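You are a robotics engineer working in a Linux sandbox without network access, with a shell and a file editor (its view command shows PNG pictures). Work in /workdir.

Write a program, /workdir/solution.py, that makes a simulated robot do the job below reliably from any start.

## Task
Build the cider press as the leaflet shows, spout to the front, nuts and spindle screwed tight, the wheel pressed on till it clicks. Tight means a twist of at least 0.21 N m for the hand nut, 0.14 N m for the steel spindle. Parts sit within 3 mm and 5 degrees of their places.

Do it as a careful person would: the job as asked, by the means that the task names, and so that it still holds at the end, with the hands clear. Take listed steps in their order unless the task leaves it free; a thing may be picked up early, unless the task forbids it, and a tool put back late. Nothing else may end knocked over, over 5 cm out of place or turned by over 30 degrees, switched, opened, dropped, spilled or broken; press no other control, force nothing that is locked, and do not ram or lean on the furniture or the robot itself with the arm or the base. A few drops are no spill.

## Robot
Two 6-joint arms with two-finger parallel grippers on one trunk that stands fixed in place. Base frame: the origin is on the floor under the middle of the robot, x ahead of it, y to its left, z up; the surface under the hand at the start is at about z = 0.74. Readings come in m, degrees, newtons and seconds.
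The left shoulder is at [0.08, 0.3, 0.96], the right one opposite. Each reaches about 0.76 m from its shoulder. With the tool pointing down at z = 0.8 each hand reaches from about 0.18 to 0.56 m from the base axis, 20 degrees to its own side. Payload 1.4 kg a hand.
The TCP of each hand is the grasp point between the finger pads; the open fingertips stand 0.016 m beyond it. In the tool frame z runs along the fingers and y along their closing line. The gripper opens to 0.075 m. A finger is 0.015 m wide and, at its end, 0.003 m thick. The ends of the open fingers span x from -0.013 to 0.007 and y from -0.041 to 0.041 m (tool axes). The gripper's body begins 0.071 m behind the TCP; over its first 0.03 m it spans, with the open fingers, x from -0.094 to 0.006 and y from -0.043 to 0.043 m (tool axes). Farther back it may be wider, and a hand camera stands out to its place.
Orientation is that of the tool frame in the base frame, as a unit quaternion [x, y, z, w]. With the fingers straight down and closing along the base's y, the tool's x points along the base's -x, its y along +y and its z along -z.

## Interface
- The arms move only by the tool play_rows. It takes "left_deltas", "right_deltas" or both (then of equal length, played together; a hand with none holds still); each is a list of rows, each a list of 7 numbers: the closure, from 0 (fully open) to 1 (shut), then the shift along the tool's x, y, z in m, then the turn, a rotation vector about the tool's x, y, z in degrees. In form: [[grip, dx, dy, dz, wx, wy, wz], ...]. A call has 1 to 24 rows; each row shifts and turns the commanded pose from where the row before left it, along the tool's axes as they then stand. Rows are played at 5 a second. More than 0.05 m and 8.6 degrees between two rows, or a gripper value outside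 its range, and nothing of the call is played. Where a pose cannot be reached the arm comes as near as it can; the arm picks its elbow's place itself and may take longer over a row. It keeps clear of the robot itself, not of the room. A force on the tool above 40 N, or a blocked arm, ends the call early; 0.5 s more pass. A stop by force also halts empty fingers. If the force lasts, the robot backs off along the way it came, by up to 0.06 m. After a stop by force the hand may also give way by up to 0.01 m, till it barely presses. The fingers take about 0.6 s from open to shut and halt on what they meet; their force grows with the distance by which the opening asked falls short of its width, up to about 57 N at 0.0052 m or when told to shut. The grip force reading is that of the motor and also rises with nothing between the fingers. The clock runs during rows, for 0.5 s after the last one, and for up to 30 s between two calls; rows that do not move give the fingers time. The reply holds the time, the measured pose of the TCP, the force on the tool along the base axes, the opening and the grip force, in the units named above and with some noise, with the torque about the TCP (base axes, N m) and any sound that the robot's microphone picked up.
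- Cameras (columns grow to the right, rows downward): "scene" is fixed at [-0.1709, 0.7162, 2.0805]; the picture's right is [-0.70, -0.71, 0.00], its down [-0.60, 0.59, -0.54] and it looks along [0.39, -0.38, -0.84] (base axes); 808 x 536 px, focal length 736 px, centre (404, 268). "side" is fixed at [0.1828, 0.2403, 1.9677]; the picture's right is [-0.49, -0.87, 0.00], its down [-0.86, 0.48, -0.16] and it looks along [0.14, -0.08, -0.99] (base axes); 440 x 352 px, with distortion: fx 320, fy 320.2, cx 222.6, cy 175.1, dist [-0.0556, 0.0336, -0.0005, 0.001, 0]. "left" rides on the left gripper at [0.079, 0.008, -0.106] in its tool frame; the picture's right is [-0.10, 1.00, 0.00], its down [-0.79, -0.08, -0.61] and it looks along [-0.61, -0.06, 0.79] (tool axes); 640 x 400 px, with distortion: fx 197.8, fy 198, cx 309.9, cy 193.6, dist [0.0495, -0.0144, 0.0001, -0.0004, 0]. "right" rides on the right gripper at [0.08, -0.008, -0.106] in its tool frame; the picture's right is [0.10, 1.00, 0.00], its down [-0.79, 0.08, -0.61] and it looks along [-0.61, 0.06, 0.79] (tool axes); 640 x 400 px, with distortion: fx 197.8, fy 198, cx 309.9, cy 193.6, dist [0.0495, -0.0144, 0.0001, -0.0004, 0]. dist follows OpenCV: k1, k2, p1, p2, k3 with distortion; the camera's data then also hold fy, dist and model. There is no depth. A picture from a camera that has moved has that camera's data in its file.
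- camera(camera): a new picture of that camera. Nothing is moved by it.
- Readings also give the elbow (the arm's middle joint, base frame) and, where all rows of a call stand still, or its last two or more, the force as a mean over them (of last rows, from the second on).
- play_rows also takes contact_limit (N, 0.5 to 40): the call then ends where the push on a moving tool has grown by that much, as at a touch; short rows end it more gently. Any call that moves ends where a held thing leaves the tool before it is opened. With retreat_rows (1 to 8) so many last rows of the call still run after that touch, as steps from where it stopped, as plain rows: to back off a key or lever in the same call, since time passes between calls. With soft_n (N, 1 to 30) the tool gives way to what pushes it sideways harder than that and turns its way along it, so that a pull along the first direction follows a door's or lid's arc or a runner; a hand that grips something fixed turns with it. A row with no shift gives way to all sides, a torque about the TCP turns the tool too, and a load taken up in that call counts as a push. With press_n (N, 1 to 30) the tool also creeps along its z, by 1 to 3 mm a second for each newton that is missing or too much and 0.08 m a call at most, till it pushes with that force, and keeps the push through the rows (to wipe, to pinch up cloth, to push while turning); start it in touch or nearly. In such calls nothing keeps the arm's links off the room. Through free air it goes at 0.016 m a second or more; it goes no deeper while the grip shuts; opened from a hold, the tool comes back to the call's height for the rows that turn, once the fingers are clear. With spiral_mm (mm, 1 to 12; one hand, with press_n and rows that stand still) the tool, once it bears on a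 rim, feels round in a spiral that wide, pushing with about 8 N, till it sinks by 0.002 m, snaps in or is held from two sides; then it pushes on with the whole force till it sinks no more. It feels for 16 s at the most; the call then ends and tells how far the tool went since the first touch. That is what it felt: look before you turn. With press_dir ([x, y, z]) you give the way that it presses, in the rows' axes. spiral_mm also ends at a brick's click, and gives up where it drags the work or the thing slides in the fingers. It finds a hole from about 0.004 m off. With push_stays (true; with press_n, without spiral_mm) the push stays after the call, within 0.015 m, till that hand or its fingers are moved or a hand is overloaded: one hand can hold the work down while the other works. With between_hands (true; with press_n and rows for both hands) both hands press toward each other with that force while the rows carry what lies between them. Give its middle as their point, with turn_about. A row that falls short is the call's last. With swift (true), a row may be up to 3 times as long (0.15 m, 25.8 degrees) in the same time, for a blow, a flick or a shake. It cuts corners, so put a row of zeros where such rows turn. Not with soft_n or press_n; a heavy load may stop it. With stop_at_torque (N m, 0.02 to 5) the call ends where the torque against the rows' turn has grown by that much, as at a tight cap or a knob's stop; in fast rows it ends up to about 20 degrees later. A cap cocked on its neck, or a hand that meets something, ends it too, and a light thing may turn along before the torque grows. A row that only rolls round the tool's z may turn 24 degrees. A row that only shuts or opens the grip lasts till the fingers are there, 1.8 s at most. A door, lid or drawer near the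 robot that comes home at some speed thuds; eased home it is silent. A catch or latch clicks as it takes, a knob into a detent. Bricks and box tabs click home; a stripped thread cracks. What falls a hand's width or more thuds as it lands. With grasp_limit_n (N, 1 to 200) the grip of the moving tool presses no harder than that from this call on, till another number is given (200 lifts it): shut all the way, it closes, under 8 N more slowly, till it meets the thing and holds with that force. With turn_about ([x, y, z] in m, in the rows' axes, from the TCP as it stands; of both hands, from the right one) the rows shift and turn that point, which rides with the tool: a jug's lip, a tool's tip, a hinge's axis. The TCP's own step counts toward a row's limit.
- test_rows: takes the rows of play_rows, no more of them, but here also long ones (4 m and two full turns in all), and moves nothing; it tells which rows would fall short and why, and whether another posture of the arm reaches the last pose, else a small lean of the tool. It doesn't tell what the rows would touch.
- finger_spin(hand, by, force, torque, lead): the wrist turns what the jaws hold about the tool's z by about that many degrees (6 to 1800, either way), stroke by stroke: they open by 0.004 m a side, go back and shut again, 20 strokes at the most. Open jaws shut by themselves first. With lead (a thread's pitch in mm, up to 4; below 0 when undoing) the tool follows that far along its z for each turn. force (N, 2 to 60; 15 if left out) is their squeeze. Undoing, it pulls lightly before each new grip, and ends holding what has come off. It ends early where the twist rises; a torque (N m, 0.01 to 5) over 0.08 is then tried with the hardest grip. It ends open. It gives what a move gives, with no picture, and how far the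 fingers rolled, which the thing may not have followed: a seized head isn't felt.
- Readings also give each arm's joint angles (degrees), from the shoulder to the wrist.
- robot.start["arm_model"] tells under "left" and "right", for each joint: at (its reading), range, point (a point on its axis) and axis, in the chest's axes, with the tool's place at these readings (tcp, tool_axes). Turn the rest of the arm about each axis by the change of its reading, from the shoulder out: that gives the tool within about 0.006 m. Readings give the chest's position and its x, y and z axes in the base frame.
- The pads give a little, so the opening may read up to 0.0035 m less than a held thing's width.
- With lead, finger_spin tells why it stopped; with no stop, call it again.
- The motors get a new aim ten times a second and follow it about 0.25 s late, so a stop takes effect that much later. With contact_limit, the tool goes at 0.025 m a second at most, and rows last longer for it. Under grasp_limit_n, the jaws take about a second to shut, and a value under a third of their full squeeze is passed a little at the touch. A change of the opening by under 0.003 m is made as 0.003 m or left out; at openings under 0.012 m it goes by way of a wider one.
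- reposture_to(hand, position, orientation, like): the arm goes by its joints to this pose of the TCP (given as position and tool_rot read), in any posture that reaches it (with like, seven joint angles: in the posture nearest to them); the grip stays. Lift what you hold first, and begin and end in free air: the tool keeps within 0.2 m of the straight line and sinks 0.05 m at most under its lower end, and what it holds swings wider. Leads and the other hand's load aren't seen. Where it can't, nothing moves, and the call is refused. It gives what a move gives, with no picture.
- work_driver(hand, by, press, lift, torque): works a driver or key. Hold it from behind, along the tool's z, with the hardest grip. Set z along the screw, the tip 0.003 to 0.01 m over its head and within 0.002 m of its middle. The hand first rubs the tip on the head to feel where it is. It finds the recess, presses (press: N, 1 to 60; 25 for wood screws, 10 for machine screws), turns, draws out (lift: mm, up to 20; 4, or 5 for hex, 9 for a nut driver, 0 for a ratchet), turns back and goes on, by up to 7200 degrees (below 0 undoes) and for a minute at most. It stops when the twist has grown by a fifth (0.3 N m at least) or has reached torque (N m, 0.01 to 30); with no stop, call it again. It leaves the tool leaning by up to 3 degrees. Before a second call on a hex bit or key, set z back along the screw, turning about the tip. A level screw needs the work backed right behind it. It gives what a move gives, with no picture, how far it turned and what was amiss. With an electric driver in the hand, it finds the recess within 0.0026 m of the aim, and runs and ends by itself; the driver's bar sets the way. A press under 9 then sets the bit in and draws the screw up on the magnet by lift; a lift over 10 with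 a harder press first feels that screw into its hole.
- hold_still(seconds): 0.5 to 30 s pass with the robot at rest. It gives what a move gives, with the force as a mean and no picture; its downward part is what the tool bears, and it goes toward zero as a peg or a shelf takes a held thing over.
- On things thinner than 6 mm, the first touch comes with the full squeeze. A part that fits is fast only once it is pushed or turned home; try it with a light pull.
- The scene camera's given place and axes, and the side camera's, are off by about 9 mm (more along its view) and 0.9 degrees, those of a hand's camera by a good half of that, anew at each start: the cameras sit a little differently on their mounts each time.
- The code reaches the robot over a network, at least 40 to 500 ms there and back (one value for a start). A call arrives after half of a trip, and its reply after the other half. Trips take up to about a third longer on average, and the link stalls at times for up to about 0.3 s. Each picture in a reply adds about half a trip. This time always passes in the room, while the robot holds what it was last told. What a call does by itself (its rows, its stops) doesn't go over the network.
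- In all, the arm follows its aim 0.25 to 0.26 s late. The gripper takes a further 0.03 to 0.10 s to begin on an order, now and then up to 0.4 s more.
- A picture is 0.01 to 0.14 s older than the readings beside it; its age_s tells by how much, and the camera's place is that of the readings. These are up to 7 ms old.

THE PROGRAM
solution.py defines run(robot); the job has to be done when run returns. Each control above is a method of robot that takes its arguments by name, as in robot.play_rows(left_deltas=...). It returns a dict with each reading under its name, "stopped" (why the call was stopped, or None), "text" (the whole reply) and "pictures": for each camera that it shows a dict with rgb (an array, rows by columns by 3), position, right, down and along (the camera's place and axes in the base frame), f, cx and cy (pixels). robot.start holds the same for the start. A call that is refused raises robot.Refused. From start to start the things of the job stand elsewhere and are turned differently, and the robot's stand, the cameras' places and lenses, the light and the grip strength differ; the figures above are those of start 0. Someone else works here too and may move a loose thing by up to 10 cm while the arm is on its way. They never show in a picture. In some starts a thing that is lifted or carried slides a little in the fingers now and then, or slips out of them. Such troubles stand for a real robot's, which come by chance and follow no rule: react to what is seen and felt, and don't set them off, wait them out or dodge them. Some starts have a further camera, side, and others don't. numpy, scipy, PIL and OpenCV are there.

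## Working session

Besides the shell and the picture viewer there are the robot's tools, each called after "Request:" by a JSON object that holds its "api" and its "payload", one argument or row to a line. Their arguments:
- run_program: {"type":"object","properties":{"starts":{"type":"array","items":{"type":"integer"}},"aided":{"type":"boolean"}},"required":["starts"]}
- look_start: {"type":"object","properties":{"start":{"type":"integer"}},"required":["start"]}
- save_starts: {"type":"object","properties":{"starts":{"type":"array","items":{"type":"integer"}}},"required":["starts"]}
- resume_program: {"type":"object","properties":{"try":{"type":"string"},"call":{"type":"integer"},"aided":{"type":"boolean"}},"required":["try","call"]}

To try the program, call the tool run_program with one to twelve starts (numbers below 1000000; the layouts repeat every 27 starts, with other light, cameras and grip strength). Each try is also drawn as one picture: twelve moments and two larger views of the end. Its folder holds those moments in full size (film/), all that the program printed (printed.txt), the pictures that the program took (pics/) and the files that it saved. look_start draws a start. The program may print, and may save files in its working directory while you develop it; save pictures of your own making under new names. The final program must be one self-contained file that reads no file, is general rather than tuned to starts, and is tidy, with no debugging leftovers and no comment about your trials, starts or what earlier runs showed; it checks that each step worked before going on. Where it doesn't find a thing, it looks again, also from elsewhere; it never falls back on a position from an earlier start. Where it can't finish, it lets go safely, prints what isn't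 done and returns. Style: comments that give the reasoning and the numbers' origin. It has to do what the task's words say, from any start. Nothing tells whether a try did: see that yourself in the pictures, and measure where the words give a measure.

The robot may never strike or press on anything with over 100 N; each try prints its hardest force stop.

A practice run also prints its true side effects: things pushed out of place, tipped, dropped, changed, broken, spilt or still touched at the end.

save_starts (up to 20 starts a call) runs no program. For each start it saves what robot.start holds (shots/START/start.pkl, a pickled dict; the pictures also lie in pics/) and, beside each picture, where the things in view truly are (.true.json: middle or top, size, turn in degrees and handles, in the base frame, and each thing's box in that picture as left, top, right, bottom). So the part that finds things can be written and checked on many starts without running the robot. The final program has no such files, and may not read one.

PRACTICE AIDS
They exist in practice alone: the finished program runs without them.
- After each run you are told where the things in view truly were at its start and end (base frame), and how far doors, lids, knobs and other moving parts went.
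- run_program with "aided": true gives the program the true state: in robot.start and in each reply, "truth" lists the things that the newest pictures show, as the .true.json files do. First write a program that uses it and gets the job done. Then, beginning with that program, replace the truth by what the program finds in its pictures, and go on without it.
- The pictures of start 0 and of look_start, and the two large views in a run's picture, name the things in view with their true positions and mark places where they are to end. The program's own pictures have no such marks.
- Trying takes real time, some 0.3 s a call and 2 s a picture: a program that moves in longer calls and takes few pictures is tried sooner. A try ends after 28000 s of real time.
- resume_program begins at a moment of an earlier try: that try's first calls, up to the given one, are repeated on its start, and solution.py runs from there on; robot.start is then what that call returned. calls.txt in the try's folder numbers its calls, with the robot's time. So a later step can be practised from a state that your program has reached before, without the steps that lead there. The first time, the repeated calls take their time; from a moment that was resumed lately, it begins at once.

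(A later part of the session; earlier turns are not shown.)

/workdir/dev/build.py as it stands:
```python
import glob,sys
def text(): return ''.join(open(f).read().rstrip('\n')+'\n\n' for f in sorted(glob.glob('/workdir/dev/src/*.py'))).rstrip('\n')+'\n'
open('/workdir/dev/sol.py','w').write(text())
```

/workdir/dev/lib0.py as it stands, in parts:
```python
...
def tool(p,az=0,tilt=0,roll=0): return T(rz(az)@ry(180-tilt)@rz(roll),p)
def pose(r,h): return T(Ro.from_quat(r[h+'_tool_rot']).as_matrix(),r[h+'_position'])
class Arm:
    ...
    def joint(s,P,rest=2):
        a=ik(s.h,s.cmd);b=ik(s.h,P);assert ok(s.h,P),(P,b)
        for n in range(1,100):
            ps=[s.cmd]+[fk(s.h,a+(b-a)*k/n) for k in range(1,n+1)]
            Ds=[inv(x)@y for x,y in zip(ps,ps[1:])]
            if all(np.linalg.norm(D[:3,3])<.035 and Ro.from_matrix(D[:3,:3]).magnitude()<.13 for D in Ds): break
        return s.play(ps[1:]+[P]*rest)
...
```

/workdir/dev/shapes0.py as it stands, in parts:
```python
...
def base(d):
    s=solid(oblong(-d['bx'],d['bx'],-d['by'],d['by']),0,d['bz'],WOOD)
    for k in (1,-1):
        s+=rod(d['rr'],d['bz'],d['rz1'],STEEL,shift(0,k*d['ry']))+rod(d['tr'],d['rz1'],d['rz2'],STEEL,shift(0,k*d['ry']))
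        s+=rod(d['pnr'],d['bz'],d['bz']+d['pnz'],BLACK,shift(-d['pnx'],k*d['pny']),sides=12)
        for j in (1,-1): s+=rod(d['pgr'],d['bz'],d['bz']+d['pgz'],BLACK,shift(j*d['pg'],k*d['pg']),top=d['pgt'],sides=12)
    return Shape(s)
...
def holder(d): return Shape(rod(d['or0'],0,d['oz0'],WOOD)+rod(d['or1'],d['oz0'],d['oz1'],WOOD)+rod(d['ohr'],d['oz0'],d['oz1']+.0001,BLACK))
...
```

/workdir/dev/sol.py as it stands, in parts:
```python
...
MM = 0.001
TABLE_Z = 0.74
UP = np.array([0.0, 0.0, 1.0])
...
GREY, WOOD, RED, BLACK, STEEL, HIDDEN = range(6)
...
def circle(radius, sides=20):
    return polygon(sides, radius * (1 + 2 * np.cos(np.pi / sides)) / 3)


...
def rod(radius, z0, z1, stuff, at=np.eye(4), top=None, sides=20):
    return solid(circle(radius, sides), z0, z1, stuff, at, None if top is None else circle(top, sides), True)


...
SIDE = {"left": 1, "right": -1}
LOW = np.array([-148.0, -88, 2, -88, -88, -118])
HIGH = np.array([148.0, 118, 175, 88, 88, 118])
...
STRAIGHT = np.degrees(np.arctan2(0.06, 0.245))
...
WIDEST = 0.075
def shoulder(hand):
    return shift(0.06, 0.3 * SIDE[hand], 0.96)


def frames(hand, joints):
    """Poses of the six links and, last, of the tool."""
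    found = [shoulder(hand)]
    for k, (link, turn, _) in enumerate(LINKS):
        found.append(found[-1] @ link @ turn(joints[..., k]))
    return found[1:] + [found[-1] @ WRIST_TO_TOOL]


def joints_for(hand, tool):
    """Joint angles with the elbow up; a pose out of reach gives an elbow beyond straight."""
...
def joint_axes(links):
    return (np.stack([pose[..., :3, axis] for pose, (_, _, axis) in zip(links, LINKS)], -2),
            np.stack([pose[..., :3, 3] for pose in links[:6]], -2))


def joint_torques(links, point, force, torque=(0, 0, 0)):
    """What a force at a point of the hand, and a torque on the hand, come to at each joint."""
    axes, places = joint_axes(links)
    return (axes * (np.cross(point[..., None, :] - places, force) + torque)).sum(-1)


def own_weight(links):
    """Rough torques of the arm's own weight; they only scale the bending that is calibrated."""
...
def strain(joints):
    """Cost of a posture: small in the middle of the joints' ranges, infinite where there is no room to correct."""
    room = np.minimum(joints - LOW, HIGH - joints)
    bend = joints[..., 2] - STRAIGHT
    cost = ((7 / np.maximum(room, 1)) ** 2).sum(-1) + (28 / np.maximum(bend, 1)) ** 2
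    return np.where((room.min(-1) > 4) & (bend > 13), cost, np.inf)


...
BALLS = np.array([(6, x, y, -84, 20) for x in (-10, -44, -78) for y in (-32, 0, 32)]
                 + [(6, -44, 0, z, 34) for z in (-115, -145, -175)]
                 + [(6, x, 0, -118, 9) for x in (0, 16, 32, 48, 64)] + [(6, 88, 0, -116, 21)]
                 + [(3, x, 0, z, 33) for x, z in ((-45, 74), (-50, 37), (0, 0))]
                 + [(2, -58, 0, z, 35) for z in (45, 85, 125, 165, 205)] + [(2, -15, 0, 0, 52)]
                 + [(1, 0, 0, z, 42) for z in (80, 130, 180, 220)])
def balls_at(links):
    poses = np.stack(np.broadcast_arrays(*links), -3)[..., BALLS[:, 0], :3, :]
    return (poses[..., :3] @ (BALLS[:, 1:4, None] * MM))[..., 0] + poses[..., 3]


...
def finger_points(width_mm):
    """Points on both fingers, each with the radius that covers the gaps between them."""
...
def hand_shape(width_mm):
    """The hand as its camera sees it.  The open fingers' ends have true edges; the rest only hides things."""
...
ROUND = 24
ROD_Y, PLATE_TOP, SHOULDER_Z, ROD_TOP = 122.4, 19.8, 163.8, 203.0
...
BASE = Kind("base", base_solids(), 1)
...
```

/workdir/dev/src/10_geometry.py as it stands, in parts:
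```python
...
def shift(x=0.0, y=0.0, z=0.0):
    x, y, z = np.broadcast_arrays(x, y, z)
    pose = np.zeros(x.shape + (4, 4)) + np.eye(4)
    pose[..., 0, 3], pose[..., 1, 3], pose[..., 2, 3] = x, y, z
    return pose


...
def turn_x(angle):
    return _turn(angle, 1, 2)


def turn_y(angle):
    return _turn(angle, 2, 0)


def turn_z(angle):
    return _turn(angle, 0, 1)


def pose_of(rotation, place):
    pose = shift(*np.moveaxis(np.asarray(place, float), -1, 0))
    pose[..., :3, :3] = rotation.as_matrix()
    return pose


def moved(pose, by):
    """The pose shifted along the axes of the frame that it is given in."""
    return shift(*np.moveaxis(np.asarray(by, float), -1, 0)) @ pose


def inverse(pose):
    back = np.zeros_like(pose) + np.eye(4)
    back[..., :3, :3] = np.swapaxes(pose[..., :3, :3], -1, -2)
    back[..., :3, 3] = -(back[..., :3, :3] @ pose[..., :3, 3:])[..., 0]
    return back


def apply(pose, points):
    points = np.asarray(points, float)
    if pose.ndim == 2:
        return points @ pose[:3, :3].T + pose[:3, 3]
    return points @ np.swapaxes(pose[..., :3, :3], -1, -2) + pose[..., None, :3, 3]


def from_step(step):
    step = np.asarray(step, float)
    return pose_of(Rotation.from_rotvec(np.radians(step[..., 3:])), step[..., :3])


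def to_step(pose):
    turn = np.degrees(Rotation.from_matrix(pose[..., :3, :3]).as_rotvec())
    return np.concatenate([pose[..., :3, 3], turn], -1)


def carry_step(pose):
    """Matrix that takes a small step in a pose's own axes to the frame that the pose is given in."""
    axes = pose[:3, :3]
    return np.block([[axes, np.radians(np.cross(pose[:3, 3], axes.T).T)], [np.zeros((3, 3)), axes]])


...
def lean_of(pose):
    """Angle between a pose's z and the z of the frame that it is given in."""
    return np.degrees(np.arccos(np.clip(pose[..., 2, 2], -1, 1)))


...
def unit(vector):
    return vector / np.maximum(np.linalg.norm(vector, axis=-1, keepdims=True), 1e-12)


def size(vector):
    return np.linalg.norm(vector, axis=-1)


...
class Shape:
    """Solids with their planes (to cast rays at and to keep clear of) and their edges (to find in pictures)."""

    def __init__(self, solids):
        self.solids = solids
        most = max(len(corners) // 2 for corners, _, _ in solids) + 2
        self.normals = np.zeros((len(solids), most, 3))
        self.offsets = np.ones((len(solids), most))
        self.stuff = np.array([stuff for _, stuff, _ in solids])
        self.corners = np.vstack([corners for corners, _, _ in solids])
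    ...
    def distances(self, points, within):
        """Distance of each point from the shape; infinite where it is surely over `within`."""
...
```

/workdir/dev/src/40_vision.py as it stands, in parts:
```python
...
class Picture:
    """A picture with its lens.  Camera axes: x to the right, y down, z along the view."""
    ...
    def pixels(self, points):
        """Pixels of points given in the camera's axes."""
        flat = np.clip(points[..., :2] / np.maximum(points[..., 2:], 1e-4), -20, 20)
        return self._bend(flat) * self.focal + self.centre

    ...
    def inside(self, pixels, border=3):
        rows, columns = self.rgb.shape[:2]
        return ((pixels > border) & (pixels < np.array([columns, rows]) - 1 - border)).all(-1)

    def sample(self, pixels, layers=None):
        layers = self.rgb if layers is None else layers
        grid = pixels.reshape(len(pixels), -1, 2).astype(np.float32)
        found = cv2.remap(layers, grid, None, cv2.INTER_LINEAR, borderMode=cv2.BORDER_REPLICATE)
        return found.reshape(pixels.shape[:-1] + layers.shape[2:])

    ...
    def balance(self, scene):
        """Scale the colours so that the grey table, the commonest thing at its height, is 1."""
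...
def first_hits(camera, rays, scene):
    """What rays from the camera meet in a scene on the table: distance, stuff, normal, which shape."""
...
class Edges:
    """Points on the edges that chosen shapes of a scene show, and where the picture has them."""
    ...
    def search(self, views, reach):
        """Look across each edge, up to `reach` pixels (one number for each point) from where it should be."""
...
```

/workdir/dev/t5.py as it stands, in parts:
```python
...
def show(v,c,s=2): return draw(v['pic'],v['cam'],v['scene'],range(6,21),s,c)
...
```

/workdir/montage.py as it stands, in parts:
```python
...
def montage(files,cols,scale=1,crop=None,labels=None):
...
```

```bash
cd /workdir/dev/src; cat > 50_arm.py <<'E'
# --------------------------------------------------------------------------------------
# An arm: where it truly is, and how to get it somewhere in spite of its soft, sticky joints.
# --------------------------------------------------------------------------------------

# Each joint pulls like a spring toward its command, in N m a degree (measured against a fixed rod).
STIFFNESS = np.radians([80.0, 80, 80, 10, 10, 10])
# Half the play between motor and link, in degrees (readings against the motion seen in pictures).
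PLAY = np.array([0.17, 0, 0, 0.06, 0.15, 0.06])

# What the readings do not know, each with six numbers, and how large it is to be expected: the joints'
# zeros, their bending in degrees a N m, the place of the shoulder, the camera's seat on the hand, and a
# small rest that wanders with the posture.
ZEROS, BENDING, STAND, MOUNT, WANDER = (slice(k, k + 6) for k in range(0, 30, 6))
USUAL_ERRORS = np.r_[np.zeros(6), 0.06, 0.03, 0.03, 0.15, 0.15, 0.1, np.zeros(18)]
ERROR_SPREAD = np.r_[np.full(6, 2.0), 0.001, 0.05, 0.05, 0.2, 0.2, 0.15, 0.009, 0.009, 0.009, 0.7, 0.7, 0.01,
                     0.0032, 0.0032, 0.0065, 0.6, 0.6, 0.6, 0.0006, 0.0006, 0.0006, 0.14, 0.14, 0.14]


class Trouble(Exception):
    """A step did not go as planned; the text says what was seen."""


class Arm:
    def __init__(self, robot, hand):
        self.robot, self.hand = robot, hand
        self.errors = USUAL_ERRORS.copy()
        # How far the command has to lead a joint that turns forward or back.  Every free move corrects these.
        self.lead = {1: np.array([0.55, 1.25, 0.85, 0.85, 0.9, 0.7]), -1: -np.array([0.55, 1.25, 0.75, 1.1, 0.9, 0.7])}
        self.held, self.opening, self.joints = None, WIDEST, None
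        self.note(robot.start)
        self.mount = inverse(self.read) @ Picture(robot.start["pictures"][hand]).pose
        self.command = self.joints

    # ---- Where the arm is.

    def note(self, reply):
        """Take in a reply's readings.  A link follows its motor only once the play is used up."""
        self.read = pose_of(Rotation.from_quat(reply[self.hand + "_tool_rot"]), reply[self.hand + "_position"])
        motors = joints_for(self.hand, self.read)
        self.joints = motors if self.joints is None else np.clip(self.joints, motors - PLAY, motors + PLAY)
        self.width, self.reply = reply[self.hand + "_width"], reply

    def load(self, links):
        """Joint torques that carry the held part."""
        if self.held is None:
            return 0.0
        middle = (links[-1] @ self.held.pose @ (*self.held.kind.shape.middle, 1))[..., :3]
        return joint_torques(links, middle, 9.81 * self.held.kind.mass * UP)

    def _bent(self, joints, errors):
        links = frames(self.hand, joints)
        return errors[..., ZEROS] + errors[..., BENDING] * (own_weight(links) - self.load(links))

    def _stand(self, errors):
        return shoulder(self.hand) @ from_step(errors[..., STAND]) @ inverse(shoulder(self.hand))

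    def links(self, joints=None, errors=None):
        """True poses of the links and, last, of the tool."""
        joints, errors = self.joints if joints is None else joints, self.errors if errors is None else errors
        stand = self._stand(errors)
        links = [stand @ link for link in frames(self.hand, joints + self._bent(joints, errors))]
        return links[:-1] + [links[-1] @ from_step(errors[..., WANDER])]

    def tool(self, joints=None, errors=None):
        return self.links(joints, errors)[-1]

    def camera(self, joints=None, errors=None):
        errors = self.errors if errors is None else errors
        return self.tool(joints, errors) @ self.mount @ from_step(errors[..., MOUNT])

    def joints_to(self, tool):
        """Readings at which the tool truly has this pose."""
        true = joints_for(self.hand, inverse(self._stand(self.errors)) @ tool @ inverse(from_step(self.errors[WANDER])))
        return true - self._bent(true - self.errors[ZEROS], self.errors)

    def outline(self):
        """The arm as a scene, to keep clear of and to hide what lies behind it."""
        links = self.links()
        blobs = [part for middle, radius in zip(balls_at(links) / MM, BALLS[:, 4])
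                 for part in rod(radius, -radius, radius, HIDDEN, shift(*middle), sides=6)]
        return [(hand_shape(round(self.width / MM)), links[-1]), (Shape(blobs), np.eye(4))]

    # ---- Moving.

    def pin(self, pose):
        """Make the command known.  Rows only add to it, and neither its start nor a stop is reported."""
        self.note(self.robot.reposture_to(hand=self.hand, position=pose[:3, 3].tolist(),
                                          orientation=Rotation.from_matrix(pose[:3, :3]).as_quat().tolist()))
        self.command = joints_for(self.hand, pose)

    def play(self, commands, openings=None, **options):
        """Send joint commands as rows, split where they would pass the limits of a row."""
        rows = []
        for command, opening in zip(commands, openings or itertools.repeat(self.opening)):
            command = np.clip(command, np.maximum(LOW, [-180, -180, STRAIGHT + 3, -180, -180, -180]), HIGH)
            for count in itertools.count(1):
                poses = frames(self.hand, np.linspace(self.command, command, count + 1))[-1]
                steps = to_step(inverse(poses[:-1]) @ poses[1:])
                if size(steps[:, :3]).max() < 0.049 and size(steps[:, 3:]).max() < 8.5:
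                    break
            rows += [[1 - opening / WIDEST, *step] for step in steps.tolist()]
            self.command, self.opening = command, opening
        for chunk in np.array_split(rows, -(-len(rows) // 24)):
            reply = self.robot.play_rows(**{self.hand + "_deltas": chunk.tolist()}, **options)
            self.note(reply)
            if reply["stopped"]:
                self.pin(self.read)
                raise Trouble(f"the {self.hand} arm was stopped: {reply['stopped']}")

    def aim(self, joints, way=0):
        """Command that moves each joint the given way to these angles, or with way 0 holds it there."""
        lead = np.where(way > 0, self.lead[1], np.where(way < 0, self.lead[-1], (self.lead[1] + self.lead[-1]) / 2))
        return joints + lead + self.load(frames(self.hand, joints)) / STIFFNESS

    def _rows_through(self, stops, pace):
        """Joint angles for each row on the way through these postures, easing in and out."""
        stops = np.vstack([self.joints, stops])
        tools = frames(self.hand, stops)[-1]
        turns = np.abs(np.diff(stops, axis=0))
        length = np.maximum.reduce([size(np.diff(tools[:, :3, 3], axis=0)) / 0.04, turns[:, :3].max(1) / 5.5,
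                                    size(to_step(inverse(tools[:-1]) @ tools[1:])[:, 3:]) / 7, turns.max(1) / 8])
        reached = np.r_[0, np.cumsum(length / pace + 1e-6)]
        count = int(reached[-1] + 1 + min(reached[-1], 1.5))
        speed = np.minimum(np.minimum(np.arange(count) + 1.5, count - np.arange(count)), 2.5)
        return np.stack([np.interp(np.cumsum(speed) / speed.sum() * reached[-1], reached, joint) for joint in stops.T], 1)

    def follow(self, stops, pace=1.0, free=True, opening=None):
        """Go through these postures and rest at the last.  In free air, learn from what is missing there."""
        path, start = self._rows_through(stops, pace), self.joints
        change = np.diff(np.vstack([start, path]), axis=0)
        ways = np.sign(change) * (np.abs(change) > 0.004)
        commands = [*self.aim(path, ways)] + [self.aim(path[-1], ways[-1])] * 2 + [self.aim(path[-1])]
        self.opening = self.opening if opening is None else opening
        self.joints = np.where(np.abs(change).sum(0) > 1, path[-1] - ways[-1], start)
        self.play(commands)
        if free:
            short = np.clip(path[-1] - self.joints, -0.7, 0.7)
            # A joint that has not broken loose lacks more lead than it lacks angle.
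            short += 0.07 * ways[-1] * (np.abs(self.joints - start) < 0.5 * np.abs(path[-1] - start))
            for way in (1, -1):
                self.lead[way] = self.lead[way] + short * (ways[-1] == way) * [1, 1, 1, 0.6, 0.6, 0.6]

    def line(self, tool, start=None):
        """Postures on a straight way of the tool to this pose."""
        start = self.tool() if start is None else start
        step = to_step(inverse(start) @ tool)
        count = 1 + int(size(step[:3]) / 0.012 + size(step[3:]) / 6)
        return self.joints_to(start @ from_step(step * np.linspace(0, 1, count + 1)[1:, None]))

    def toward(self, tool, point, lever):
        """The posture that brings a point of the tool nearest to where this pose has it.

        The wrist joints slip in jumps of about half a degree, so they stay where they are when they are
        that near, and the three smooth joints make up for it.  `lever` is the miss in m that one
        degree of lean counts as.
        """
        goal = self.joints_to(tool)
        still = np.abs(goal - self.joints) < [0, 0, 0, 0.55, 0.5, 0.45]
        links = self.links(goal)
        axes, places = joint_axes(links)
        slopes = np.r_[np.radians(np.cross(axes, apply(tool, point) - places)).T, lever * axes.T]
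        change = np.where(still, self.joints - goal, 0)
        change[:3] = -np.linalg.lstsq(slopes[:, :3], slopes @ change, rcond=None)[0]
        return np.where(np.abs(goal + change - self.joints) < 0.015, self.joints, goal + change)

    def settle(self, tool, within, point=(0, 0, 0), lever=0.0004, tries=6):
        """Correct in free air till a point of the tool is within so much of its place.  Returns the miss."""
        for left in range(tries, -1, -1):
            miss = apply(self.tool(), point) - apply(tool, point)
            lean = size(to_step(inverse(self.tool()) @ tool)[3:])
            if not left or (size(miss * [1, 1, 0.6]) < within and lean < 1.0 + 400 * within):
                return miss
            self.follow([self.toward(tool, point, lever)])

    def set_fingers(self, opening, **options):
        """Open or shut at rest.  The last row gives the fingers time to arrive."""
        self.play([self.aim(self.joints)] * 3, [self.opening, opening, opening], **options)
E
cat > 60_world.py <<'E'
# --------------------------------------------------------------------------------------
# What is believed about arms and things: one Kalman filter, fed with the edges in pictures.
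# --------------------------------------------------------------------------------------

# How far a thing's pose may be off, as a step along and about upright axes through its middle.
SEEN_FROM_AFAR = (0.005, 0.005, 0.0001, 0.05, 0.05, 5)
SET_DOWN = (0.0015, 0.0015, 0.0001, 0.05, 0.05, 2)
SEATED = (0.0008, 0.0008, 0.0006, 0.5, 0.5, 1)
# The same in the tool's axes: the pads set the closing line, the rest can slide and swing.
GRIPPED = np.array([0.001, 0.0003, 0.001, 0.6, 1.2, 0.6])
# What a single picture gets wrong about any shape, however many edge points it has.
FIT_ERROR = np.diag(np.array([0.00015, 0.00015, 0.00015, 0.08, 0.08, 0.08]) ** 2)


class Thing:
    """A thing with its pose, which is given in the tool's axes while an arm holds it."""

    def __init__(self, kind, slot):
        self.kind, self.slot, self.pose, self.holder = kind, slot, None, None
        self.seated = False
        # How many points of its outline the last picture should show, and the share that it did show.
        self.points, self.match = 0, 0.0

    def place(self):
        return self.pose if self.holder is None else self.holder.tool() @ self.pose

    def middle(self):
        return apply(self.place(), self.kind.shape.middle)

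    def confirmed(self):
        return self.points >= 8 and self.match > (0.35 if STEEL in self.kind.shape.stuff[:1] else 0.45)


class Shot:
    """A hand camera's picture with the robot as it stood."""

    def __init__(self, arm, other):
        self.arm, self.joints, self.width = arm, arm.joints, round(arm.width / MM)
        self.picture = Picture(arm.robot.camera(camera=arm.hand)["pictures"][arm.hand])
        self.other = other.outline()

    def aim(self):
        """Bring the picture's pose up to date with the calibration.  Returns the robot as a scene."""
        self.picture.pose = self.arm.camera(self.joints)
        return [(hand_shape(self.width), self.arm.tool(self.joints))] + self.other


class World:
    def __init__(self, arms):
        self.arms, self.things = arms, []
        self.slots = {arm: np.arange(30) + 30 * k for k, arm in enumerate(arms)}
        self.cov = np.diag(np.tile(ERROR_SPREAD, 2) ** 2)
        self.last_joints = {arm: arm.joints for arm in arms}

    def other(self, arm):
        return self.arms[1 - self.arms.index(arm)]

    def all_of(self, kind):
        return [thing for thing in self.things if thing.kind is kind]

    def scene(self, without=()):
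        return [(thing.kind.shape, thing.place()) for thing in self.things if thing not in without]

    def add(self, kind, pose, spread=SEEN_FROM_AFAR):
        self.things.append(Thing(kind, np.arange(6) + len(self.cov)))
        self.cov = np.pad(self.cov, (0, 6))
        self.put(self.things[-1], pose, spread)
        return self.things[-1]

    def put(self, thing, pose, spread, holder=None):
        """Start afresh with a thing's pose, lying or held."""
        if thing.holder is not None:
            thing.holder.held = None
        if holder is not None:
            holder.held = thing
        thing.pose, thing.holder = pose, holder
        self.cov[thing.slot], self.cov[:, thing.slot] = 0, 0
        self.loosen(thing, spread)

    def loosen(self, thing, spread):
        """Allow for a thing having moved: a held one about the TCP, a lying one about its middle."""
        about = np.eye(4) if thing.holder is not None else shift(*thing.middle())
        carry = carry_step(inverse(thing.pose) @ about) * spread
        self.cov[np.ix_(thing.slot, thing.slot)] += carry @ carry.T

    def _wander(self, arm, joints):
        """The unexplained rest of an arm's error is forgotten over about 15 degrees of travel."""
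        kept = np.exp(-(size(joints - self.last_joints[arm]) + 0.3) / 15)
        slot = self.slots[arm][WANDER]
        arm.errors[WANDER] *= kept
        self.cov[slot] *= kept
        self.cov[:, slot] *= kept
        self.cov[slot, slot] += (1 - kept ** 2) * ERROR_SPREAD[WANDER] ** 2
        self.last_joints[arm] = joints

    def _drift(self, arm, place, joints):
        """How each error of an arm moves its tool or camera, as steps in the base frame."""
        nudges = np.vstack([np.zeros(30), np.diag(ERROR_SPREAD * 0.01)])
        poses = place(np.tile(joints, (31, 1)), arm.errors + nudges)
        drift = np.zeros((6, len(self.cov)))
        drift[:, self.slots[arm]] = to_step(poses[1:] @ inverse(poses[0])).T / (ERROR_SPREAD * 0.01)
        return drift

    def _ties(self, shot):
        """For each thing, and last for the fingers: how the filter's numbers move it against the camera."""
        camera = self._drift(shot.arm, shot.arm.camera, shot.joints)
        tools = {arm: self._drift(arm, arm.tool, shot.joints if arm is shot.arm else arm.joints) for arm in self.arms}
        ties = []
        for thing in self.things:
            ties.append(carry_step(inverse(thing.place())) @ (tools.get(thing.holder, 0) - camera))
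            ties[-1][:, thing.slot] += np.eye(6)
        return np.array(ties + [carry_step(inverse(shot.arm.tool(shot.joints))) @ (tools[shot.arm] - camera)])

    def _state(self):
        return [arm.errors for arm in self.arms], [thing.pose for thing in self.things]

    def _set_state(self, state, change):
        for arm, errors in zip(self.arms, state[0]):
            arm.errors = errors + change[self.slots[arm]]
        for thing, pose in zip(self.things, state[1]):
            thing.pose = pose @ from_step(change[thing.slot])

    def steer(self, shot, thing, pose):
        """Take in that a picture roughly shows a thing at this pose, when the arm is too far off for edges."""
        tie = self._ties(shot)[self.things.index(thing)]
        rough = np.diag(np.array([0.008, 0.008, 0.03, 6, 6, 3]) ** 2)
        gain = self.cov @ tie.T @ np.linalg.inv(tie @ self.cov @ tie.T + rough)
        self._set_state(self._state(), gain @ to_step(inverse(thing.pose) @ pose))

    def _fit(self, shot, state, skipped, widest):
        """Match the edges of all things but the skipped ones, first widely and then ever more closely."""
        prior, change = np.linalg.inv(self.cov), np.zeros(len(self.cov))
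        self._set_state(state, change)
        ties, reach, made = self._ties(shot), None, None
        for left in range(9, -1, -1):
            scene = self.scene() + shot.aim()
            camera = shot.picture.pose
            views = inverse(camera) @ np.array([pose for _, pose in scene])
            if made is None or np.abs(shot.picture.pixels(edges.seen(views)) - made).max() > 2.5 and left % 2:
                near = [k for k, thing in enumerate(self.things) if thing not in skipped
                        and size(thing.middle() - camera[:3, 3]) < 0.3 + 4 * thing.kind.shape.radius]
                edges = Edges(shot.picture, camera, scene, near + [len(self.things)])
                made = shot.picture.pixels(edges.seen(views))
            if not len(made):
                return edges, np.zeros(0), self.cov, change
            slopes, owners = edges.slopes(views), np.unique(edges.owner)
            if reach is None:
                reach = np.full(len(ties), 3.0)
                for k in owners:
                    own = slopes[edges.owner == k]
                    doubt = np.sqrt(((own @ ties[k] @ self.cov @ ties[k].T) * own).sum(1).mean())
                    reach[k] = np.clip(3 * doubt, 3, widest)
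            edges.search(views, reach[edges.owner])
            misses = edges.misses(views)
            weights = (np.clip(edges.strength / 0.12, 0, 1) ** 2 * np.where(edges.sure, 2.0, 0.6)
                       / (1 + (3 * misses / reach[edges.owner]) ** 2) ** 2 * (2 / reach[edges.owner]) ** 2)
            total, pull = prior.copy(), np.zeros(len(prior))
            for k in owners:
                own = edges.owner == k
                weighted = slopes[own].T * weights[own]
                firm = weighted @ slopes[own]
                eased = np.linalg.inv(np.eye(6) + firm @ FIT_ERROR * (1 if k < len(self.things) else 9))
                total += ties[k].T @ eased @ firm @ ties[k]
                pull += ties[k].T @ eased @ (weighted @ misses[own] + firm @ ties[k] @ change)
            step = np.linalg.solve(total, pull) - change
            change = change + step
            self._set_state(state, change)
            misses = misses - np.einsum("ni,ni->n", slopes, (ties @ step)[edges.owner])
            if not left or (reach.max() <= 2 and np.abs(misses - edges.misses(views)).mean() < 0.12):
                return edges, misses, np.linalg.inv(total), change
            reach = np.maximum(reach * 0.62, 2)

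    def absorb(self, shot, widest=18):
        """Correct arms and things by a picture.  Things that it does not bear out are left out and marked."""
        self._wander(shot.arm, shot.joints)
        if self.other(shot.arm).held is not None:
            self._wander(self.other(shot.arm), self.other(shot.arm).joints)
        shot.picture.balance(self.scene() + shot.aim())
        state, skipped = self._state(), []
        for _ in range(2):
            edges, misses, cov, change = self._fit(shot, state, skipped, widest)
            met = (edges.strength > 0.05) & (np.abs(misses) < 1.1)
            for k, thing in enumerate(self.things):
                own = (edges.owner == k) & edges.outline
                own &= edges.sure | ((own & edges.sure).sum() < 0.4 * own.sum())
                if thing not in skipped:
                    thing.points, thing.match = own.sum(), met[own].mean() if own.any() else 0.0
            doubtful = [thing for thing in self.things if thing.points and not thing.confirmed()]
            if skipped or not doubtful:
                break
            skipped = doubtful
        self.cov = (cov + cov.T) / 2
        shot.aim()
        return change

    def look(self, arm):
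        shot = Shot(arm, self.other(arm))
        self.absorb(shot)
        return shot
E
cat > 70_routes.py <<'E'
# --------------------------------------------------------------------------------------
# Keeping clear: of the table, the things, the other arm and the robot's own stand.
# --------------------------------------------------------------------------------------

STAND_FRONT = 0.13


def clearance(arm, joints, opening, scene, extra=0.0, carried=None):
    """For each posture the least free room, as a share of the room wanted there; under 0 is a collision.

    The room wanted grows from 1.5 mm at the fingertips, which the camera watches, to 9 mm at the rest of
    the arm, and is at least `extra`.  `carried` is a shape with its pose in the tool's axes.
    """
    fingers = finger_points(round(opening / MM))
    cloud = np.zeros((0, 3)) if carried is None else apply(carried[1], carried[0].cloud)
    radii = np.r_[BALLS[:, 4] * MM, fingers[:, 3], np.zeros(len(cloud))]
    wanted = np.r_[np.full(len(BALLS), 9 * MM), 1.5 * MM + 1.2 * fingers[:, 3], np.full(len(cloud), 2 * MM)]
    on_hand = np.r_[BALLS[:, 0] == 6, np.ones(len(radii) - len(BALLS), bool)]
    shares = []
    for chunk in np.array_split(np.arange(len(joints)), 1 + len(joints) // 120):
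        links = arm.links(joints[chunk])
        points = np.concatenate([balls_at(links), apply(links[-1], np.vstack([fingers[:, :3], cloud]))], 1)
        room = np.maximum(wanted, np.broadcast_to(extra, len(joints))[chunk, None])
        gaps = np.minimum(points[..., 2] - TABLE_Z, np.where(on_hand, points[..., 0] - STAND_FRONT, 1))
        for upper in np.flatnonzero(BALLS[:, 0] == 1):
            gaps = np.minimum(gaps, np.where(on_hand, size(points - points[:, [upper]]) - radii[upper], 1))
        flat, within = points.reshape(-1, 3), (radii + 2.5 * room).ravel()
        for shape, pose in scene:
            close = np.flatnonzero(((flat - apply(pose, shape.middle)) ** 2).sum(1) < (shape.radius + within) ** 2)
            if len(close):
                found = shape.distances(apply(inverse(pose), flat[close]), within[close])
                gaps.ravel()[close] = np.minimum(gaps.ravel()[close], found)
        shares.append(np.minimum((gaps - radii) / room, 2.5).min(1))
    return np.concatenate(shares)


def leaning(place, heading, tilt, roll=0.0):
    """A tool that leans from straight down toward a heading; with roll 0 its camera is underneath."""
    return moved(turn_z(heading) @ turn_y(180 - tilt) @ turn_z(roll), place)


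def heading_to(hand, place):
    return np.degrees(np.arctan2(*(place - shoulder(hand)[:3, 3])[..., 1::-1].T))


def travel(one, other):
    """Rough measure of the way between two postures, in tens of degrees of a large joint."""
    return size((one - other) * [1, 1, 1, 0.5, 0.5, 0.35]) / 10


def route(arm, goal, scene, opening, rng):
    """Postures that lead to the goal with 15 mm to spare, less only near the two ends."""
    carried = None if arm.held is None else (arm.held.kind.shape, arm.held.pose)
    ends = np.array([arm.joints, goal])
    tools = arm.tool(ends)
    least = np.minimum(clearance(arm, ends, opening, scene, carried=carried) - 0.1, 0.9)

    def is_free(one, other):
        joints = np.linspace(one, other, 4 + int(7 * travel(one, other)))
        steps = to_step((inverse(tools)[:, None] @ arm.tool(joints)).reshape(-1, 4, 4))
        away = (size(steps[:, :3]) + 0.002 * size(steps[:, 3:])).reshape(2, -1)
        needed = np.where(away.min(0) < 0.02, least[away.argmin(0)], 0.9)
        extra = np.clip(0.25 * away.min(0), 0, 0.015)
        return all((clearance(arm, joints[k::3], opening, scene, extra[k::3], carried) > needed[k::3]).all()
                   for k in range(3))

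    stops = []
    for tool in tools:
        inward = -unit((tool[:3, 3] - shoulder(arm.hand)[:3, 3]) * [1, 1, 0])
        for way in (inward, -tool[:3, 2], np.array([-1.0, 0, 0])):
            stops += [moved(tool, up * UP + back * way) for up, back in
                      ((0.05, 0), (0.13, 0), (0.02, 0.07), (0.07, 0.06), (0.16, 0.08), (0.04, 0.16), (0.22, 0.15))
                      if back or way is inward]
    blend = ends[0] + rng.random((30, 1)) * (ends[1] - ends[0])
    raised = blend + rng.normal([0, -22, 8, 0, 0, 0], [8, 14, 18, 18, 12, 12], (30, 6))
    nodes = np.vstack([arm.joints_to(np.array(stops)), raised])
    nodes = nodes[np.isfinite(strain(nodes))]
    nodes = np.vstack([ends, nodes[clearance(arm, nodes, opening, scene, 0.01, carried) > 0.9]])
    # Shortest way first; a leg is checked only when it is about to be used.
    queue, before = [(0.0, 0.0, 0, 0)], {}
    for _ in range(1500):
        if not queue:
            break
        _, cost, node, last = heapq.heappop(queue)
        if node in before or (node and not is_free(nodes[last], nodes[node])):
            continue
        before[node] = last
        if node == 1:
            path = [1]
            while before[path[-1]]:
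                path.append(before[path[-1]])
            return nodes[path[::-1]]
        for k in set(range(len(nodes))) - set(before):
            further = cost + travel(nodes[node], nodes[k]) + 0.5
            heapq.heappush(queue, (further + 2 * travel(nodes[k], goal), further, k, node))
    raise Trouble(f"no free way was found for the {arm.hand} arm")


def viewpoint(arm, target, distance, scene, rng, unlike=(), extra=0.025):
    """A free posture from which the camera sees the target unhidden, unlike the given postures if it can be."""
    count = 500
    # The fingers hide the lower half of the picture; its free part lies round this ray in the tool's axes.
    rays = unit(np.c_[np.full(count, -0.2), rng.uniform(-0.35, 0.35, count), np.ones(count)])
    ahead = arm.mount[:3, 3] + rays * distance * rng.uniform(0.85, 1.2, (count, 1))
    tools = leaning(target, heading_to(arm.hand, target) + rng.uniform(-70, 70, count), rng.uniform(-15, 65, count),
                    rng.uniform(-95, 95, count)) @ shift(*-ahead.T)
    joints = arm.joints_to(tools)
    cost = strain(joints) + 0.1 * travel(joints, arm.joints) + 0.02 * lean_of(tools @ turn_x(180))
    for seen in unlike:
        cost = cost + 4 * np.exp(-travel(joints, seen) / 3)
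    best = np.argsort(cost)[:min(np.isfinite(cost).sum(), 120)]
    if len(best):
        carried = None if arm.held is None else (arm.held.kind.shape, arm.held.pose)
        for k in best[clearance(arm, joints[best], arm.opening, scene, extra, carried) > 1]:
            eye = arm.camera(joints[k])[:3, 3]
            sight = target - eye
            if first_hits(shift(*eye), unit(sight)[None], scene)[0][0] > size(sight) - 0.03:
                return joints[k]
    return None
E
cat > 65_search.py <<'E'
# --------------------------------------------------------------------------------------
# Finding things anywhere on the table, from pictures laid out as if seen from above.
# --------------------------------------------------------------------------------------

CELL = 0.003


def stuff_layers(picture):
    """For each stuff how much each pixel looks like it, from 0 to 1; for steel its brightness instead."""
    red, green, blue = np.moveaxis(picture.rgb + 0.04, -1, 0)
    bright = (red + green + blue) / 3
    redness, warmth = (red - green) / red, (green - blue) / green

    def ramp(value, low, high):
        return np.clip((value - low) / (high - low), 0, 1)

    return {RED: ramp(redness - 0.9 * warmth, 0.2, 0.42),
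            WOOD: ramp(warmth, 0.14, 0.3) * ramp(redness, 0.08, 0.2) * (1 - ramp(redness - 0.9 * warmth, 0.2, 0.42)),
            BLACK: (1 - ramp(bright, 0.42, 0.62)) * (1 - ramp(redness, 0.15, 0.3)),
            STEEL: 2.5 * np.log(bright + 0.1)}


def pattern(shape, rest):
    """Points to know a lying shape by: on its upper edges (with their directions), within it, and beside it."""
    corners = apply(rest, shape.corners)
    x, y = np.meshgrid(*(np.arange(corners[:, k].min() - 0.012, corners[:, k].max() + 0.012, 0.0015) for k in (0, 1)),
                       indexing="ij")
    above = shift(z=TABLE_Z + 4)
    rays = unit(np.stack([x, y, np.full(x.shape, -4.0)], -1).reshape(-1, 3))
    depth = first_hits(above, rays, [(shape, moved(rest, TABLE_Z * UP))])[0]
    height = np.maximum(4 + depth * rays[:, 2], 0).reshape(x.shape).astype(np.float32)
    top = cv2.dilate(height, np.ones((3, 3)))
    slope = [cv2.GaussianBlur(part, (0, 0), 1) for part in np.gradient(height)]
    brink = (top - height > 0.0035) & (np.hypot(*slope) > 0.0005)
    beside = (cv2.dilate(height, np.ones((13, 13))) > 0.002) & (cv2.dilate(height, np.ones((7, 7))) < 0.002)
    rng = np.random.default_rng(0)

    def some(mask, count, *columns):
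        return rng.permutation(np.stack([column[mask] for column in columns], 1))[:count]

    within = rng.permutation(apply(rest, shape.cloud))[:20]
    return (some(brink, 130, x, y, top, np.degrees(np.arctan2(slope[1], slope[0]))),
            np.vstack([some(cv2.erode(height, np.ones((3, 3))) > 0.002, 40, x, y, height), within]),
            some(beside, 50, x, y, np.minimum(cv2.dilate(height, np.ones((13, 13))), 0.03) / 2))


class Chart:
    """A stretch of table as several pictures show it, at any height.  Known things are left blank."""

    def __init__(self, shots, known, middle, half):
        self.x, self.y = (np.arange(middle[k] - half[k] - 0.16, middle[k] + half[k] + 0.16, CELL) for k in (0, 1))
        self.sources, self.levels = [], {}
        for shot in shots:
            scene, picture = known + shot.aim(), shot.picture
            grid = picture.grid(4)
            blank = first_hits(picture.pose, picture.rays(grid.reshape(-1, 2)), scene)[3] >= 0
            blank = cv2.dilate(blank.reshape(grid.shape[:2]).astype(np.float32), np.ones((3, 3)))
            layers = stuff_layers(picture)
            layers[HIDDEN] = 1 - cv2.resize(blank, picture.rgb.shape[1::-1])
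            self.sources.append((picture, layers, {}))

    def level(self, stuff, height):
        """At this height: how much each cell looks like the stuff, and the edges there as a doubled angle."""
        height = round(height / 0.005) * 0.005 if height < 0.035 else round(height / 0.015) * 0.015
        if (stuff, height) not in self.levels:
            sums, total = 0, 0.15
            x, y = np.meshgrid(self.x[::4], self.y[::4], indexing="ij")
            for picture, layers, _ in self.sources:
                seen = apply(inverse(picture.pose), np.stack([x, y, np.full(x.shape, TABLE_Z + height)], -1))
                coarse = np.dstack([picture.pixels(seen), (0.3 / size(seen)) ** 3 * (seen[..., 2] > 0.05)])
                fine = cv2.warpAffine(coarse.astype(np.float32), np.eye(2, 3) * 4, (len(self.y), len(self.x)))
                weight = fine[..., 2] * picture.inside(fine[..., :2]) * picture.sample(fine[..., :2], layers[HIDDEN])
                look = picture.sample(fine[..., :2], layers[stuff])
                along_x, along_y = (cv2.Sobel(look, -1, k, 1 - k) / 4 for k in (0, 1))
                square = along_x ** 2 + along_y ** 2
                edges = np.stack([along_x ** 2 - along_y ** 2, 2 * along_x * along_y]) / (square + 0.08)
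                sums = sums + weight * np.vstack([[square / (square + 0.15) if stuff == STEEL else look], edges])
                total = total + weight
            self.levels[stuff, height] = sums / total
        return self.levels[stuff, height]

    def best(self, kind, rest):
        """Score and pose of the best match for a kind of thing that lies in this way."""
        stuff, rim = kind.shape.stuff[0], int(0.16 / CELL)
        brink, within, beside = pattern(kind.shape, rest)
        period = 360 / kind.turns if rest[2, 2] > 0.99 else 360
        count = 1 if period <= 360 / ROUND else int(np.ceil(period * kind.shape.radius / 0.35))
        best = (-np.inf, None)
        for yaw in np.arange(count) * period / count:
            score = 0
            for points, share in ((brink, None), (within, 1), (beside, -1)):
                for point, cell in zip(points, np.round(apply(turn_z(yaw), points[:, :3])[:, :2] / CELL).astype(int)):
                    layers = self.level(stuff, point[2])[:, rim + cell[0]:cell[0] - rim, rim + cell[1]:cell[1] - rim]
                    if share is None:
                        angle = np.radians(2 * (point[3] + yaw))
                        score += layers[1] * float(np.cos(angle) / len(points))
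                        score += layers[2] * float(np.sin(angle) / len(points))
                    else:
                        score += layers[0] * (share / len(points))
            i, j = np.unravel_index(score.argmax(), score.shape)
            if score[i, j] > best[0]:
                best = (score[i, j], shift(self.x[rim + i], self.y[rim + j], TABLE_Z) @ turn_z(yaw) @ rest)
        return best
E
cd ..; python build.py; python -c "import sol"
```

```text
(no output)
```

```bash
cd /workdir/dev; python - <<'E'
import re
def sub(f,a,b):
    s=open(f).read();assert a in s,(f,a);open(f,'w').write(s.replace(a,b))
sub('src/70_routes.py',"gaps = np.minimum(points[..., 2] - TABLE_Z, np.where(on_hand, points[..., 0] - STAND_FRONT, 1))","gaps = np.where(on_hand, np.minimum(points[..., 2] - arm.floor, points[..., 0] - STAND_FRONT), 1)")
sub('src/50_arm.py',"        self.held, self.opening, self.joints = None, WIDEST, None\n","        self.held, self.opening, self.joints = None, WIDEST, None\n        # Till the table has been looked over, the hand stays above the rods, the tallest things on it.\n        self.floor = TABLE_Z + ROD_TOP * MM\n")
sub('src/65_search.py','''    def best(self, kind, rest):''','''    def best(self, kind, rest, yaws=None):''')
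sub('src/65_search.py','''        count = 1 if period <= 360 / ROUND else int(np.ceil(period * kind.shape.radius / 0.35))
        best = (-np.inf, None)
        for yaw in np.arange(count) * period / count:''','''        # From one yaw to the next the thing's far end moves by about three cells.
        count = 1 if period <= 360 / ROUND else int(np.ceil(period * kind.shape.radius / 0.5))
        best = (-np.inf, None)
        for yaw in np.arange(count) * period / count if yaws is None else yaws:''')
E
cat > src/80_survey.py <<'E'
# --------------------------------------------------------------------------------------
# Getting about, and getting to know the table.
# --------------------------------------------------------------------------------------


class Bench:
    def __init__(self, robot):
        self.arms = [Arm(robot, hand) for hand in SIDE]
        self.world = World(self.arms)
        self.rng = np.random.default_rng(0)
        self.base = None

    def obstacles(self, arm, without=()):
        return self.world.scene([arm.held, *without]) + self.world.other(arm).outline()

    def go(self, arm, joints, opening=None):
        opening = arm.opening if opening is None else opening
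        stops = route(arm, joints, self.obstacles(arm), max(opening, arm.width) if arm.held is None else arm.width,
                      self.rng)
        arm.follow(stops, 1.0 if arm.held is None else 0.7, opening=opening)

    def park(self, arm):
        """High up and out to the arm's own side, where it is in nobody's way or view."""
        rest = np.array([52 * SIDE[arm.hand], -12, 92, 68, 0, 0])
        if travel(arm.joints, rest) > 0.5:
            self.go(arm, rest)

    def view(self, arm, target, distance, unlike=()):
        """A picture of a place, or None if this arm cannot see it."""
        joints = viewpoint(arm, np.asarray(target), distance, self.obstacles(arm), self.rng, unlike)
        if joints is None:
            return None
        self.go(arm, joints, WIDEST if arm.held is None else None)
        return Shot(arm, self.world.other(arm))

    def calibrate(self, arm):
        """Learn an arm's errors from the fixed base, seen in postures as unlike as can be."""
        shots, good = [], 0
        while good < 5:
            if len(shots) == 12:
                raise Trouble(f"the {arm.hand} camera did not find the base")
            # Before the base is found, look at the table in front of the robot.
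            target = (0.57, 0, TABLE_Z) if self.base is None else self.base.pose[:3, 3]
            shot = self.view(arm, target + self.rng.normal(0, 0.03, 3) * [1, 1, 0], 0.43 if good < 2 else 0.38,
                             [shot.joints for shot in shots])
            if shot is None:
                raise Trouble(f"the {arm.hand} arm has no way to look at the base")
            shots.append(shot)
            if good < 3:
                shot.picture.balance(shot.aim())
                chart = Chart([shot], [], target, (0.2, 0.35) if self.base is None else (0.1, 0.1))
                score, pose = chart.best(BASE, np.eye(4), np.arange(-24, 25, 4))
                if score < 0.45:
                    continue
                self.base = self.base or self.world.add(BASE, pose, (0.05, 0.05, 0.0001, 0.01, 0.01, 10))
                self.world.steer(shot, self.base, pose)
            self.world.absorb(shot)
            good += self.base.confirmed()
        return shots

    def look_over(self, arm, reaches, distance, unlike=()):
        """Pictures of the arm's own half of the table, at these (ahead, aside) from the base."""
        shots = []
        for ahead, aside in reaches:
            target = self.base.pose[:3, 3] + [ahead, aside * SIDE[arm.hand], 0]
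            shot = self.view(arm, target, distance, unlike)
            if shot is not None:
                self.world.absorb(shot)
                shots.append(shot)
        return shots

    def survey(self):
        shots = []
        for arm in self.arms:
            # Back and up is free: the arm came from there, and the rods stand farther out.
            arm.pin(moved(arm.read, (-0.04, 0, 0.11)))
        self.park(self.arms[1])
        for arm in self.arms:
            shots += self.calibrate(arm)
            shots += self.look_over(arm, ((-0.17, 0.05), (-0.13, 0.27), (0.1, 0.25), (0.05, 0.47), (-0.13, 0.47)), 0.37)
            self.park(arm)
        return shots
E
cat > devrun.py <<'E'
"""Development harness: counts calls, saves states for offline replay and for resume_program."""
import sys,time,pickle,copyreg,os,glob,traceback
sys.path.insert(0,'/workdir');sys.path.insert(0,'/workdir/dev')
import numpy as np,cv2
np.set_printoptions(precision=2,suppress=True,linewidth=200)
import sol
from sol import *
KINDS={k.name:k for k in vars(sol).values() if isinstance(k,Kind)}
def kind_named(n): return KINDS[n]
copyreg.pickle(Kind,lambda k:(kind_named,(k.name,)))
copyreg.pickle(Shape,lambda s:(Shape,(s.solids,)))
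class Proxy:
    def __init__(s,robot): s.robot=robot;s.n=0;s.start=robot.start;s.Refused=robot.Refused;s.truth={};s.t=0;s.wait=0;s.last=None
    def __getattr__(s,name):
        if name.startswith('__'): raise AttributeError(name)
        def call(**kw):
            t=time.time();s.n+=1;r=getattr(s.robot,name)(**kw);s.wait+=time.time()-t;s.t=r.get('t',s.t)
            if name=='camera': s.last=r
            return r
        return call
    def __reduce__(s): return (int,(s.n,))
def save(obj,name):
    with open(name,'wb') as f: pickle.dump(obj,f)
def strip(arm_list):
    for a in arm_list: a.reply={k:v for k,v in a.reply.items() if k!='pictures'}
VERBOSE=[1]
_absorb=World.absorb
def absorb(self,shot,*a,**k):
    rb=shot.arm.robot
    if isinstance(rb,Proxy):
        if not hasattr(shot,'n'): shot.n=rb.n;shot.truth=(rb.last or {}).get('truth')
        strip(self.arms);os.makedirs('st',exist_ok=True);rgb=shot.picture.rgb;shot.picture.rgb=None
        if not os.path.exists('st/%04d.pkl'%shot.n): save((self,shot),'st/%04d.pkl'%shot.n)
        shot.picture.rgb=rgb
    t=time.process_time();cam=shot.arm.camera(shot.joints);r=_absorb(self,shot,*a,**k)
    if VERBOSE[0]:
        d=to_step(inverse(cam)@shot.picture.pose)
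        print('  #%s %s cam %.1fmm %.2f° (%.1fs)'%(getattr(shot,'n','?'),shot.arm.hand[0],size(d[:3])*1e3,size(d[3:]),time.process_time()-t),' '.join('%s%s%d/%d'%(x.kind.name[:3],'*' if x.holder else '',x.match*100,x.points) for x in self.things if x.points>7 and (VERBOSE[0]>1 or x.holder or not x.confirmed() or x.kind is BASE)))
    return r
World.absorb=absorb
_shot=Shot.__init__
def shot_init(self,arm,other):
    _shot(self,arm,other)
    if isinstance(arm.robot,Proxy): self.n=arm.robot.n;self.truth=(arm.robot.last or {}).get('truth')
Shot.__init__=shot_init
def picfile(run,shot):
    if run.endswith('/'): run=run[:-1]
    return glob.glob(f'{run}/pics/*_{shot.arm.hand}.png'),shot.n
def load(run,n):
    """(world, shot) as they were before picture n was absorbed"""
    run=sorted(glob.glob(f'/workdir/runs/{run}*'))[-1] if not run.startswith('/') else run
    w,s=pickle.load(open(f'{run}/st/%04d.pkl'%n,'rb'))
    fs={int(os.path.basename(f).split('_')[0]):f for f in glob.glob(f'{run}/pics/*_{s.arm.hand}.png')}
    s.picture.rgb=cv2.imread(fs[min(k for k in fs if k>=n)])[...,::-1].astype(np.float32)
    return w,s
def draw(w,shot,scale=2,crop=None,extra=(),gamma=.8):
    pic=shot.picture;scene=w.scene()+list(extra);n=len(scene);scene+=shot.aim()
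    im=np.clip((pic.rgb[...,::-1]/np.percentile(pic.rgb,90))**gamma*220,0,255).astype(np.uint8);im=cv2.resize(im,None,fx=scale,fy=scale,interpolation=cv2.INTER_CUBIC)
    e=Edges(pic,pic.pose,scene,range(n+1));views=inverse(pic.pose)@np.array([p for _,p in scene])
    for (u,v),su in zip((pic.pixels(e.seen(views))+.5)*scale-.5,e.sure):
        cv2.circle(im,(int(round(u*8)),int(round(v*8))),5,(0,255,0) if su else (255,255,0),-1,cv2.LINE_AA,3)
    if crop is not None: im=im[int(crop[1]*scale):int(crop[3]*scale),int(crop[0]*scale):int(crop[2]*scale)]
    return im
def show(run,ns,scale=1.5,crop=(60,0,580,260),cols=2,fit=True,out='/workdir/tmp/a.png'):
    from montage import montage
    ims=[]
    for n in ns:
        w,s=load(run,n)
        if fit: w.absorb(s)
        ims.append(draw(w,s,scale,crop))
    cv2.imwrite(out,montage(ims,cols,labels=ns))
E
cat > /workdir/solution.py <<'E'
import sys; sys.path.insert(0,'/workdir/dev')
from devrun import *
def run(robot):
    t=time.time();rb=Proxy(robot);b=Bench(rb)
    try:
        shots=b.survey()
    except Exception: traceback.print_exc(file=sys.stdout);return
    for s in shots: s.picture.rgb=s.picture.rgb.astype(np.float16)
    strip(b.arms);save((b,shots),'survey.pkl')
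    print('base',to_step(b.base.pose)*[1e3,1e3,1e3,1,1,1],'time',time.time()-t,'wait',rb.wait,'robot',rb.t)
    for a in b.arms: print(a.lead)
E
python build.py; python -c "import devrun"
```

```text
(no output)
```

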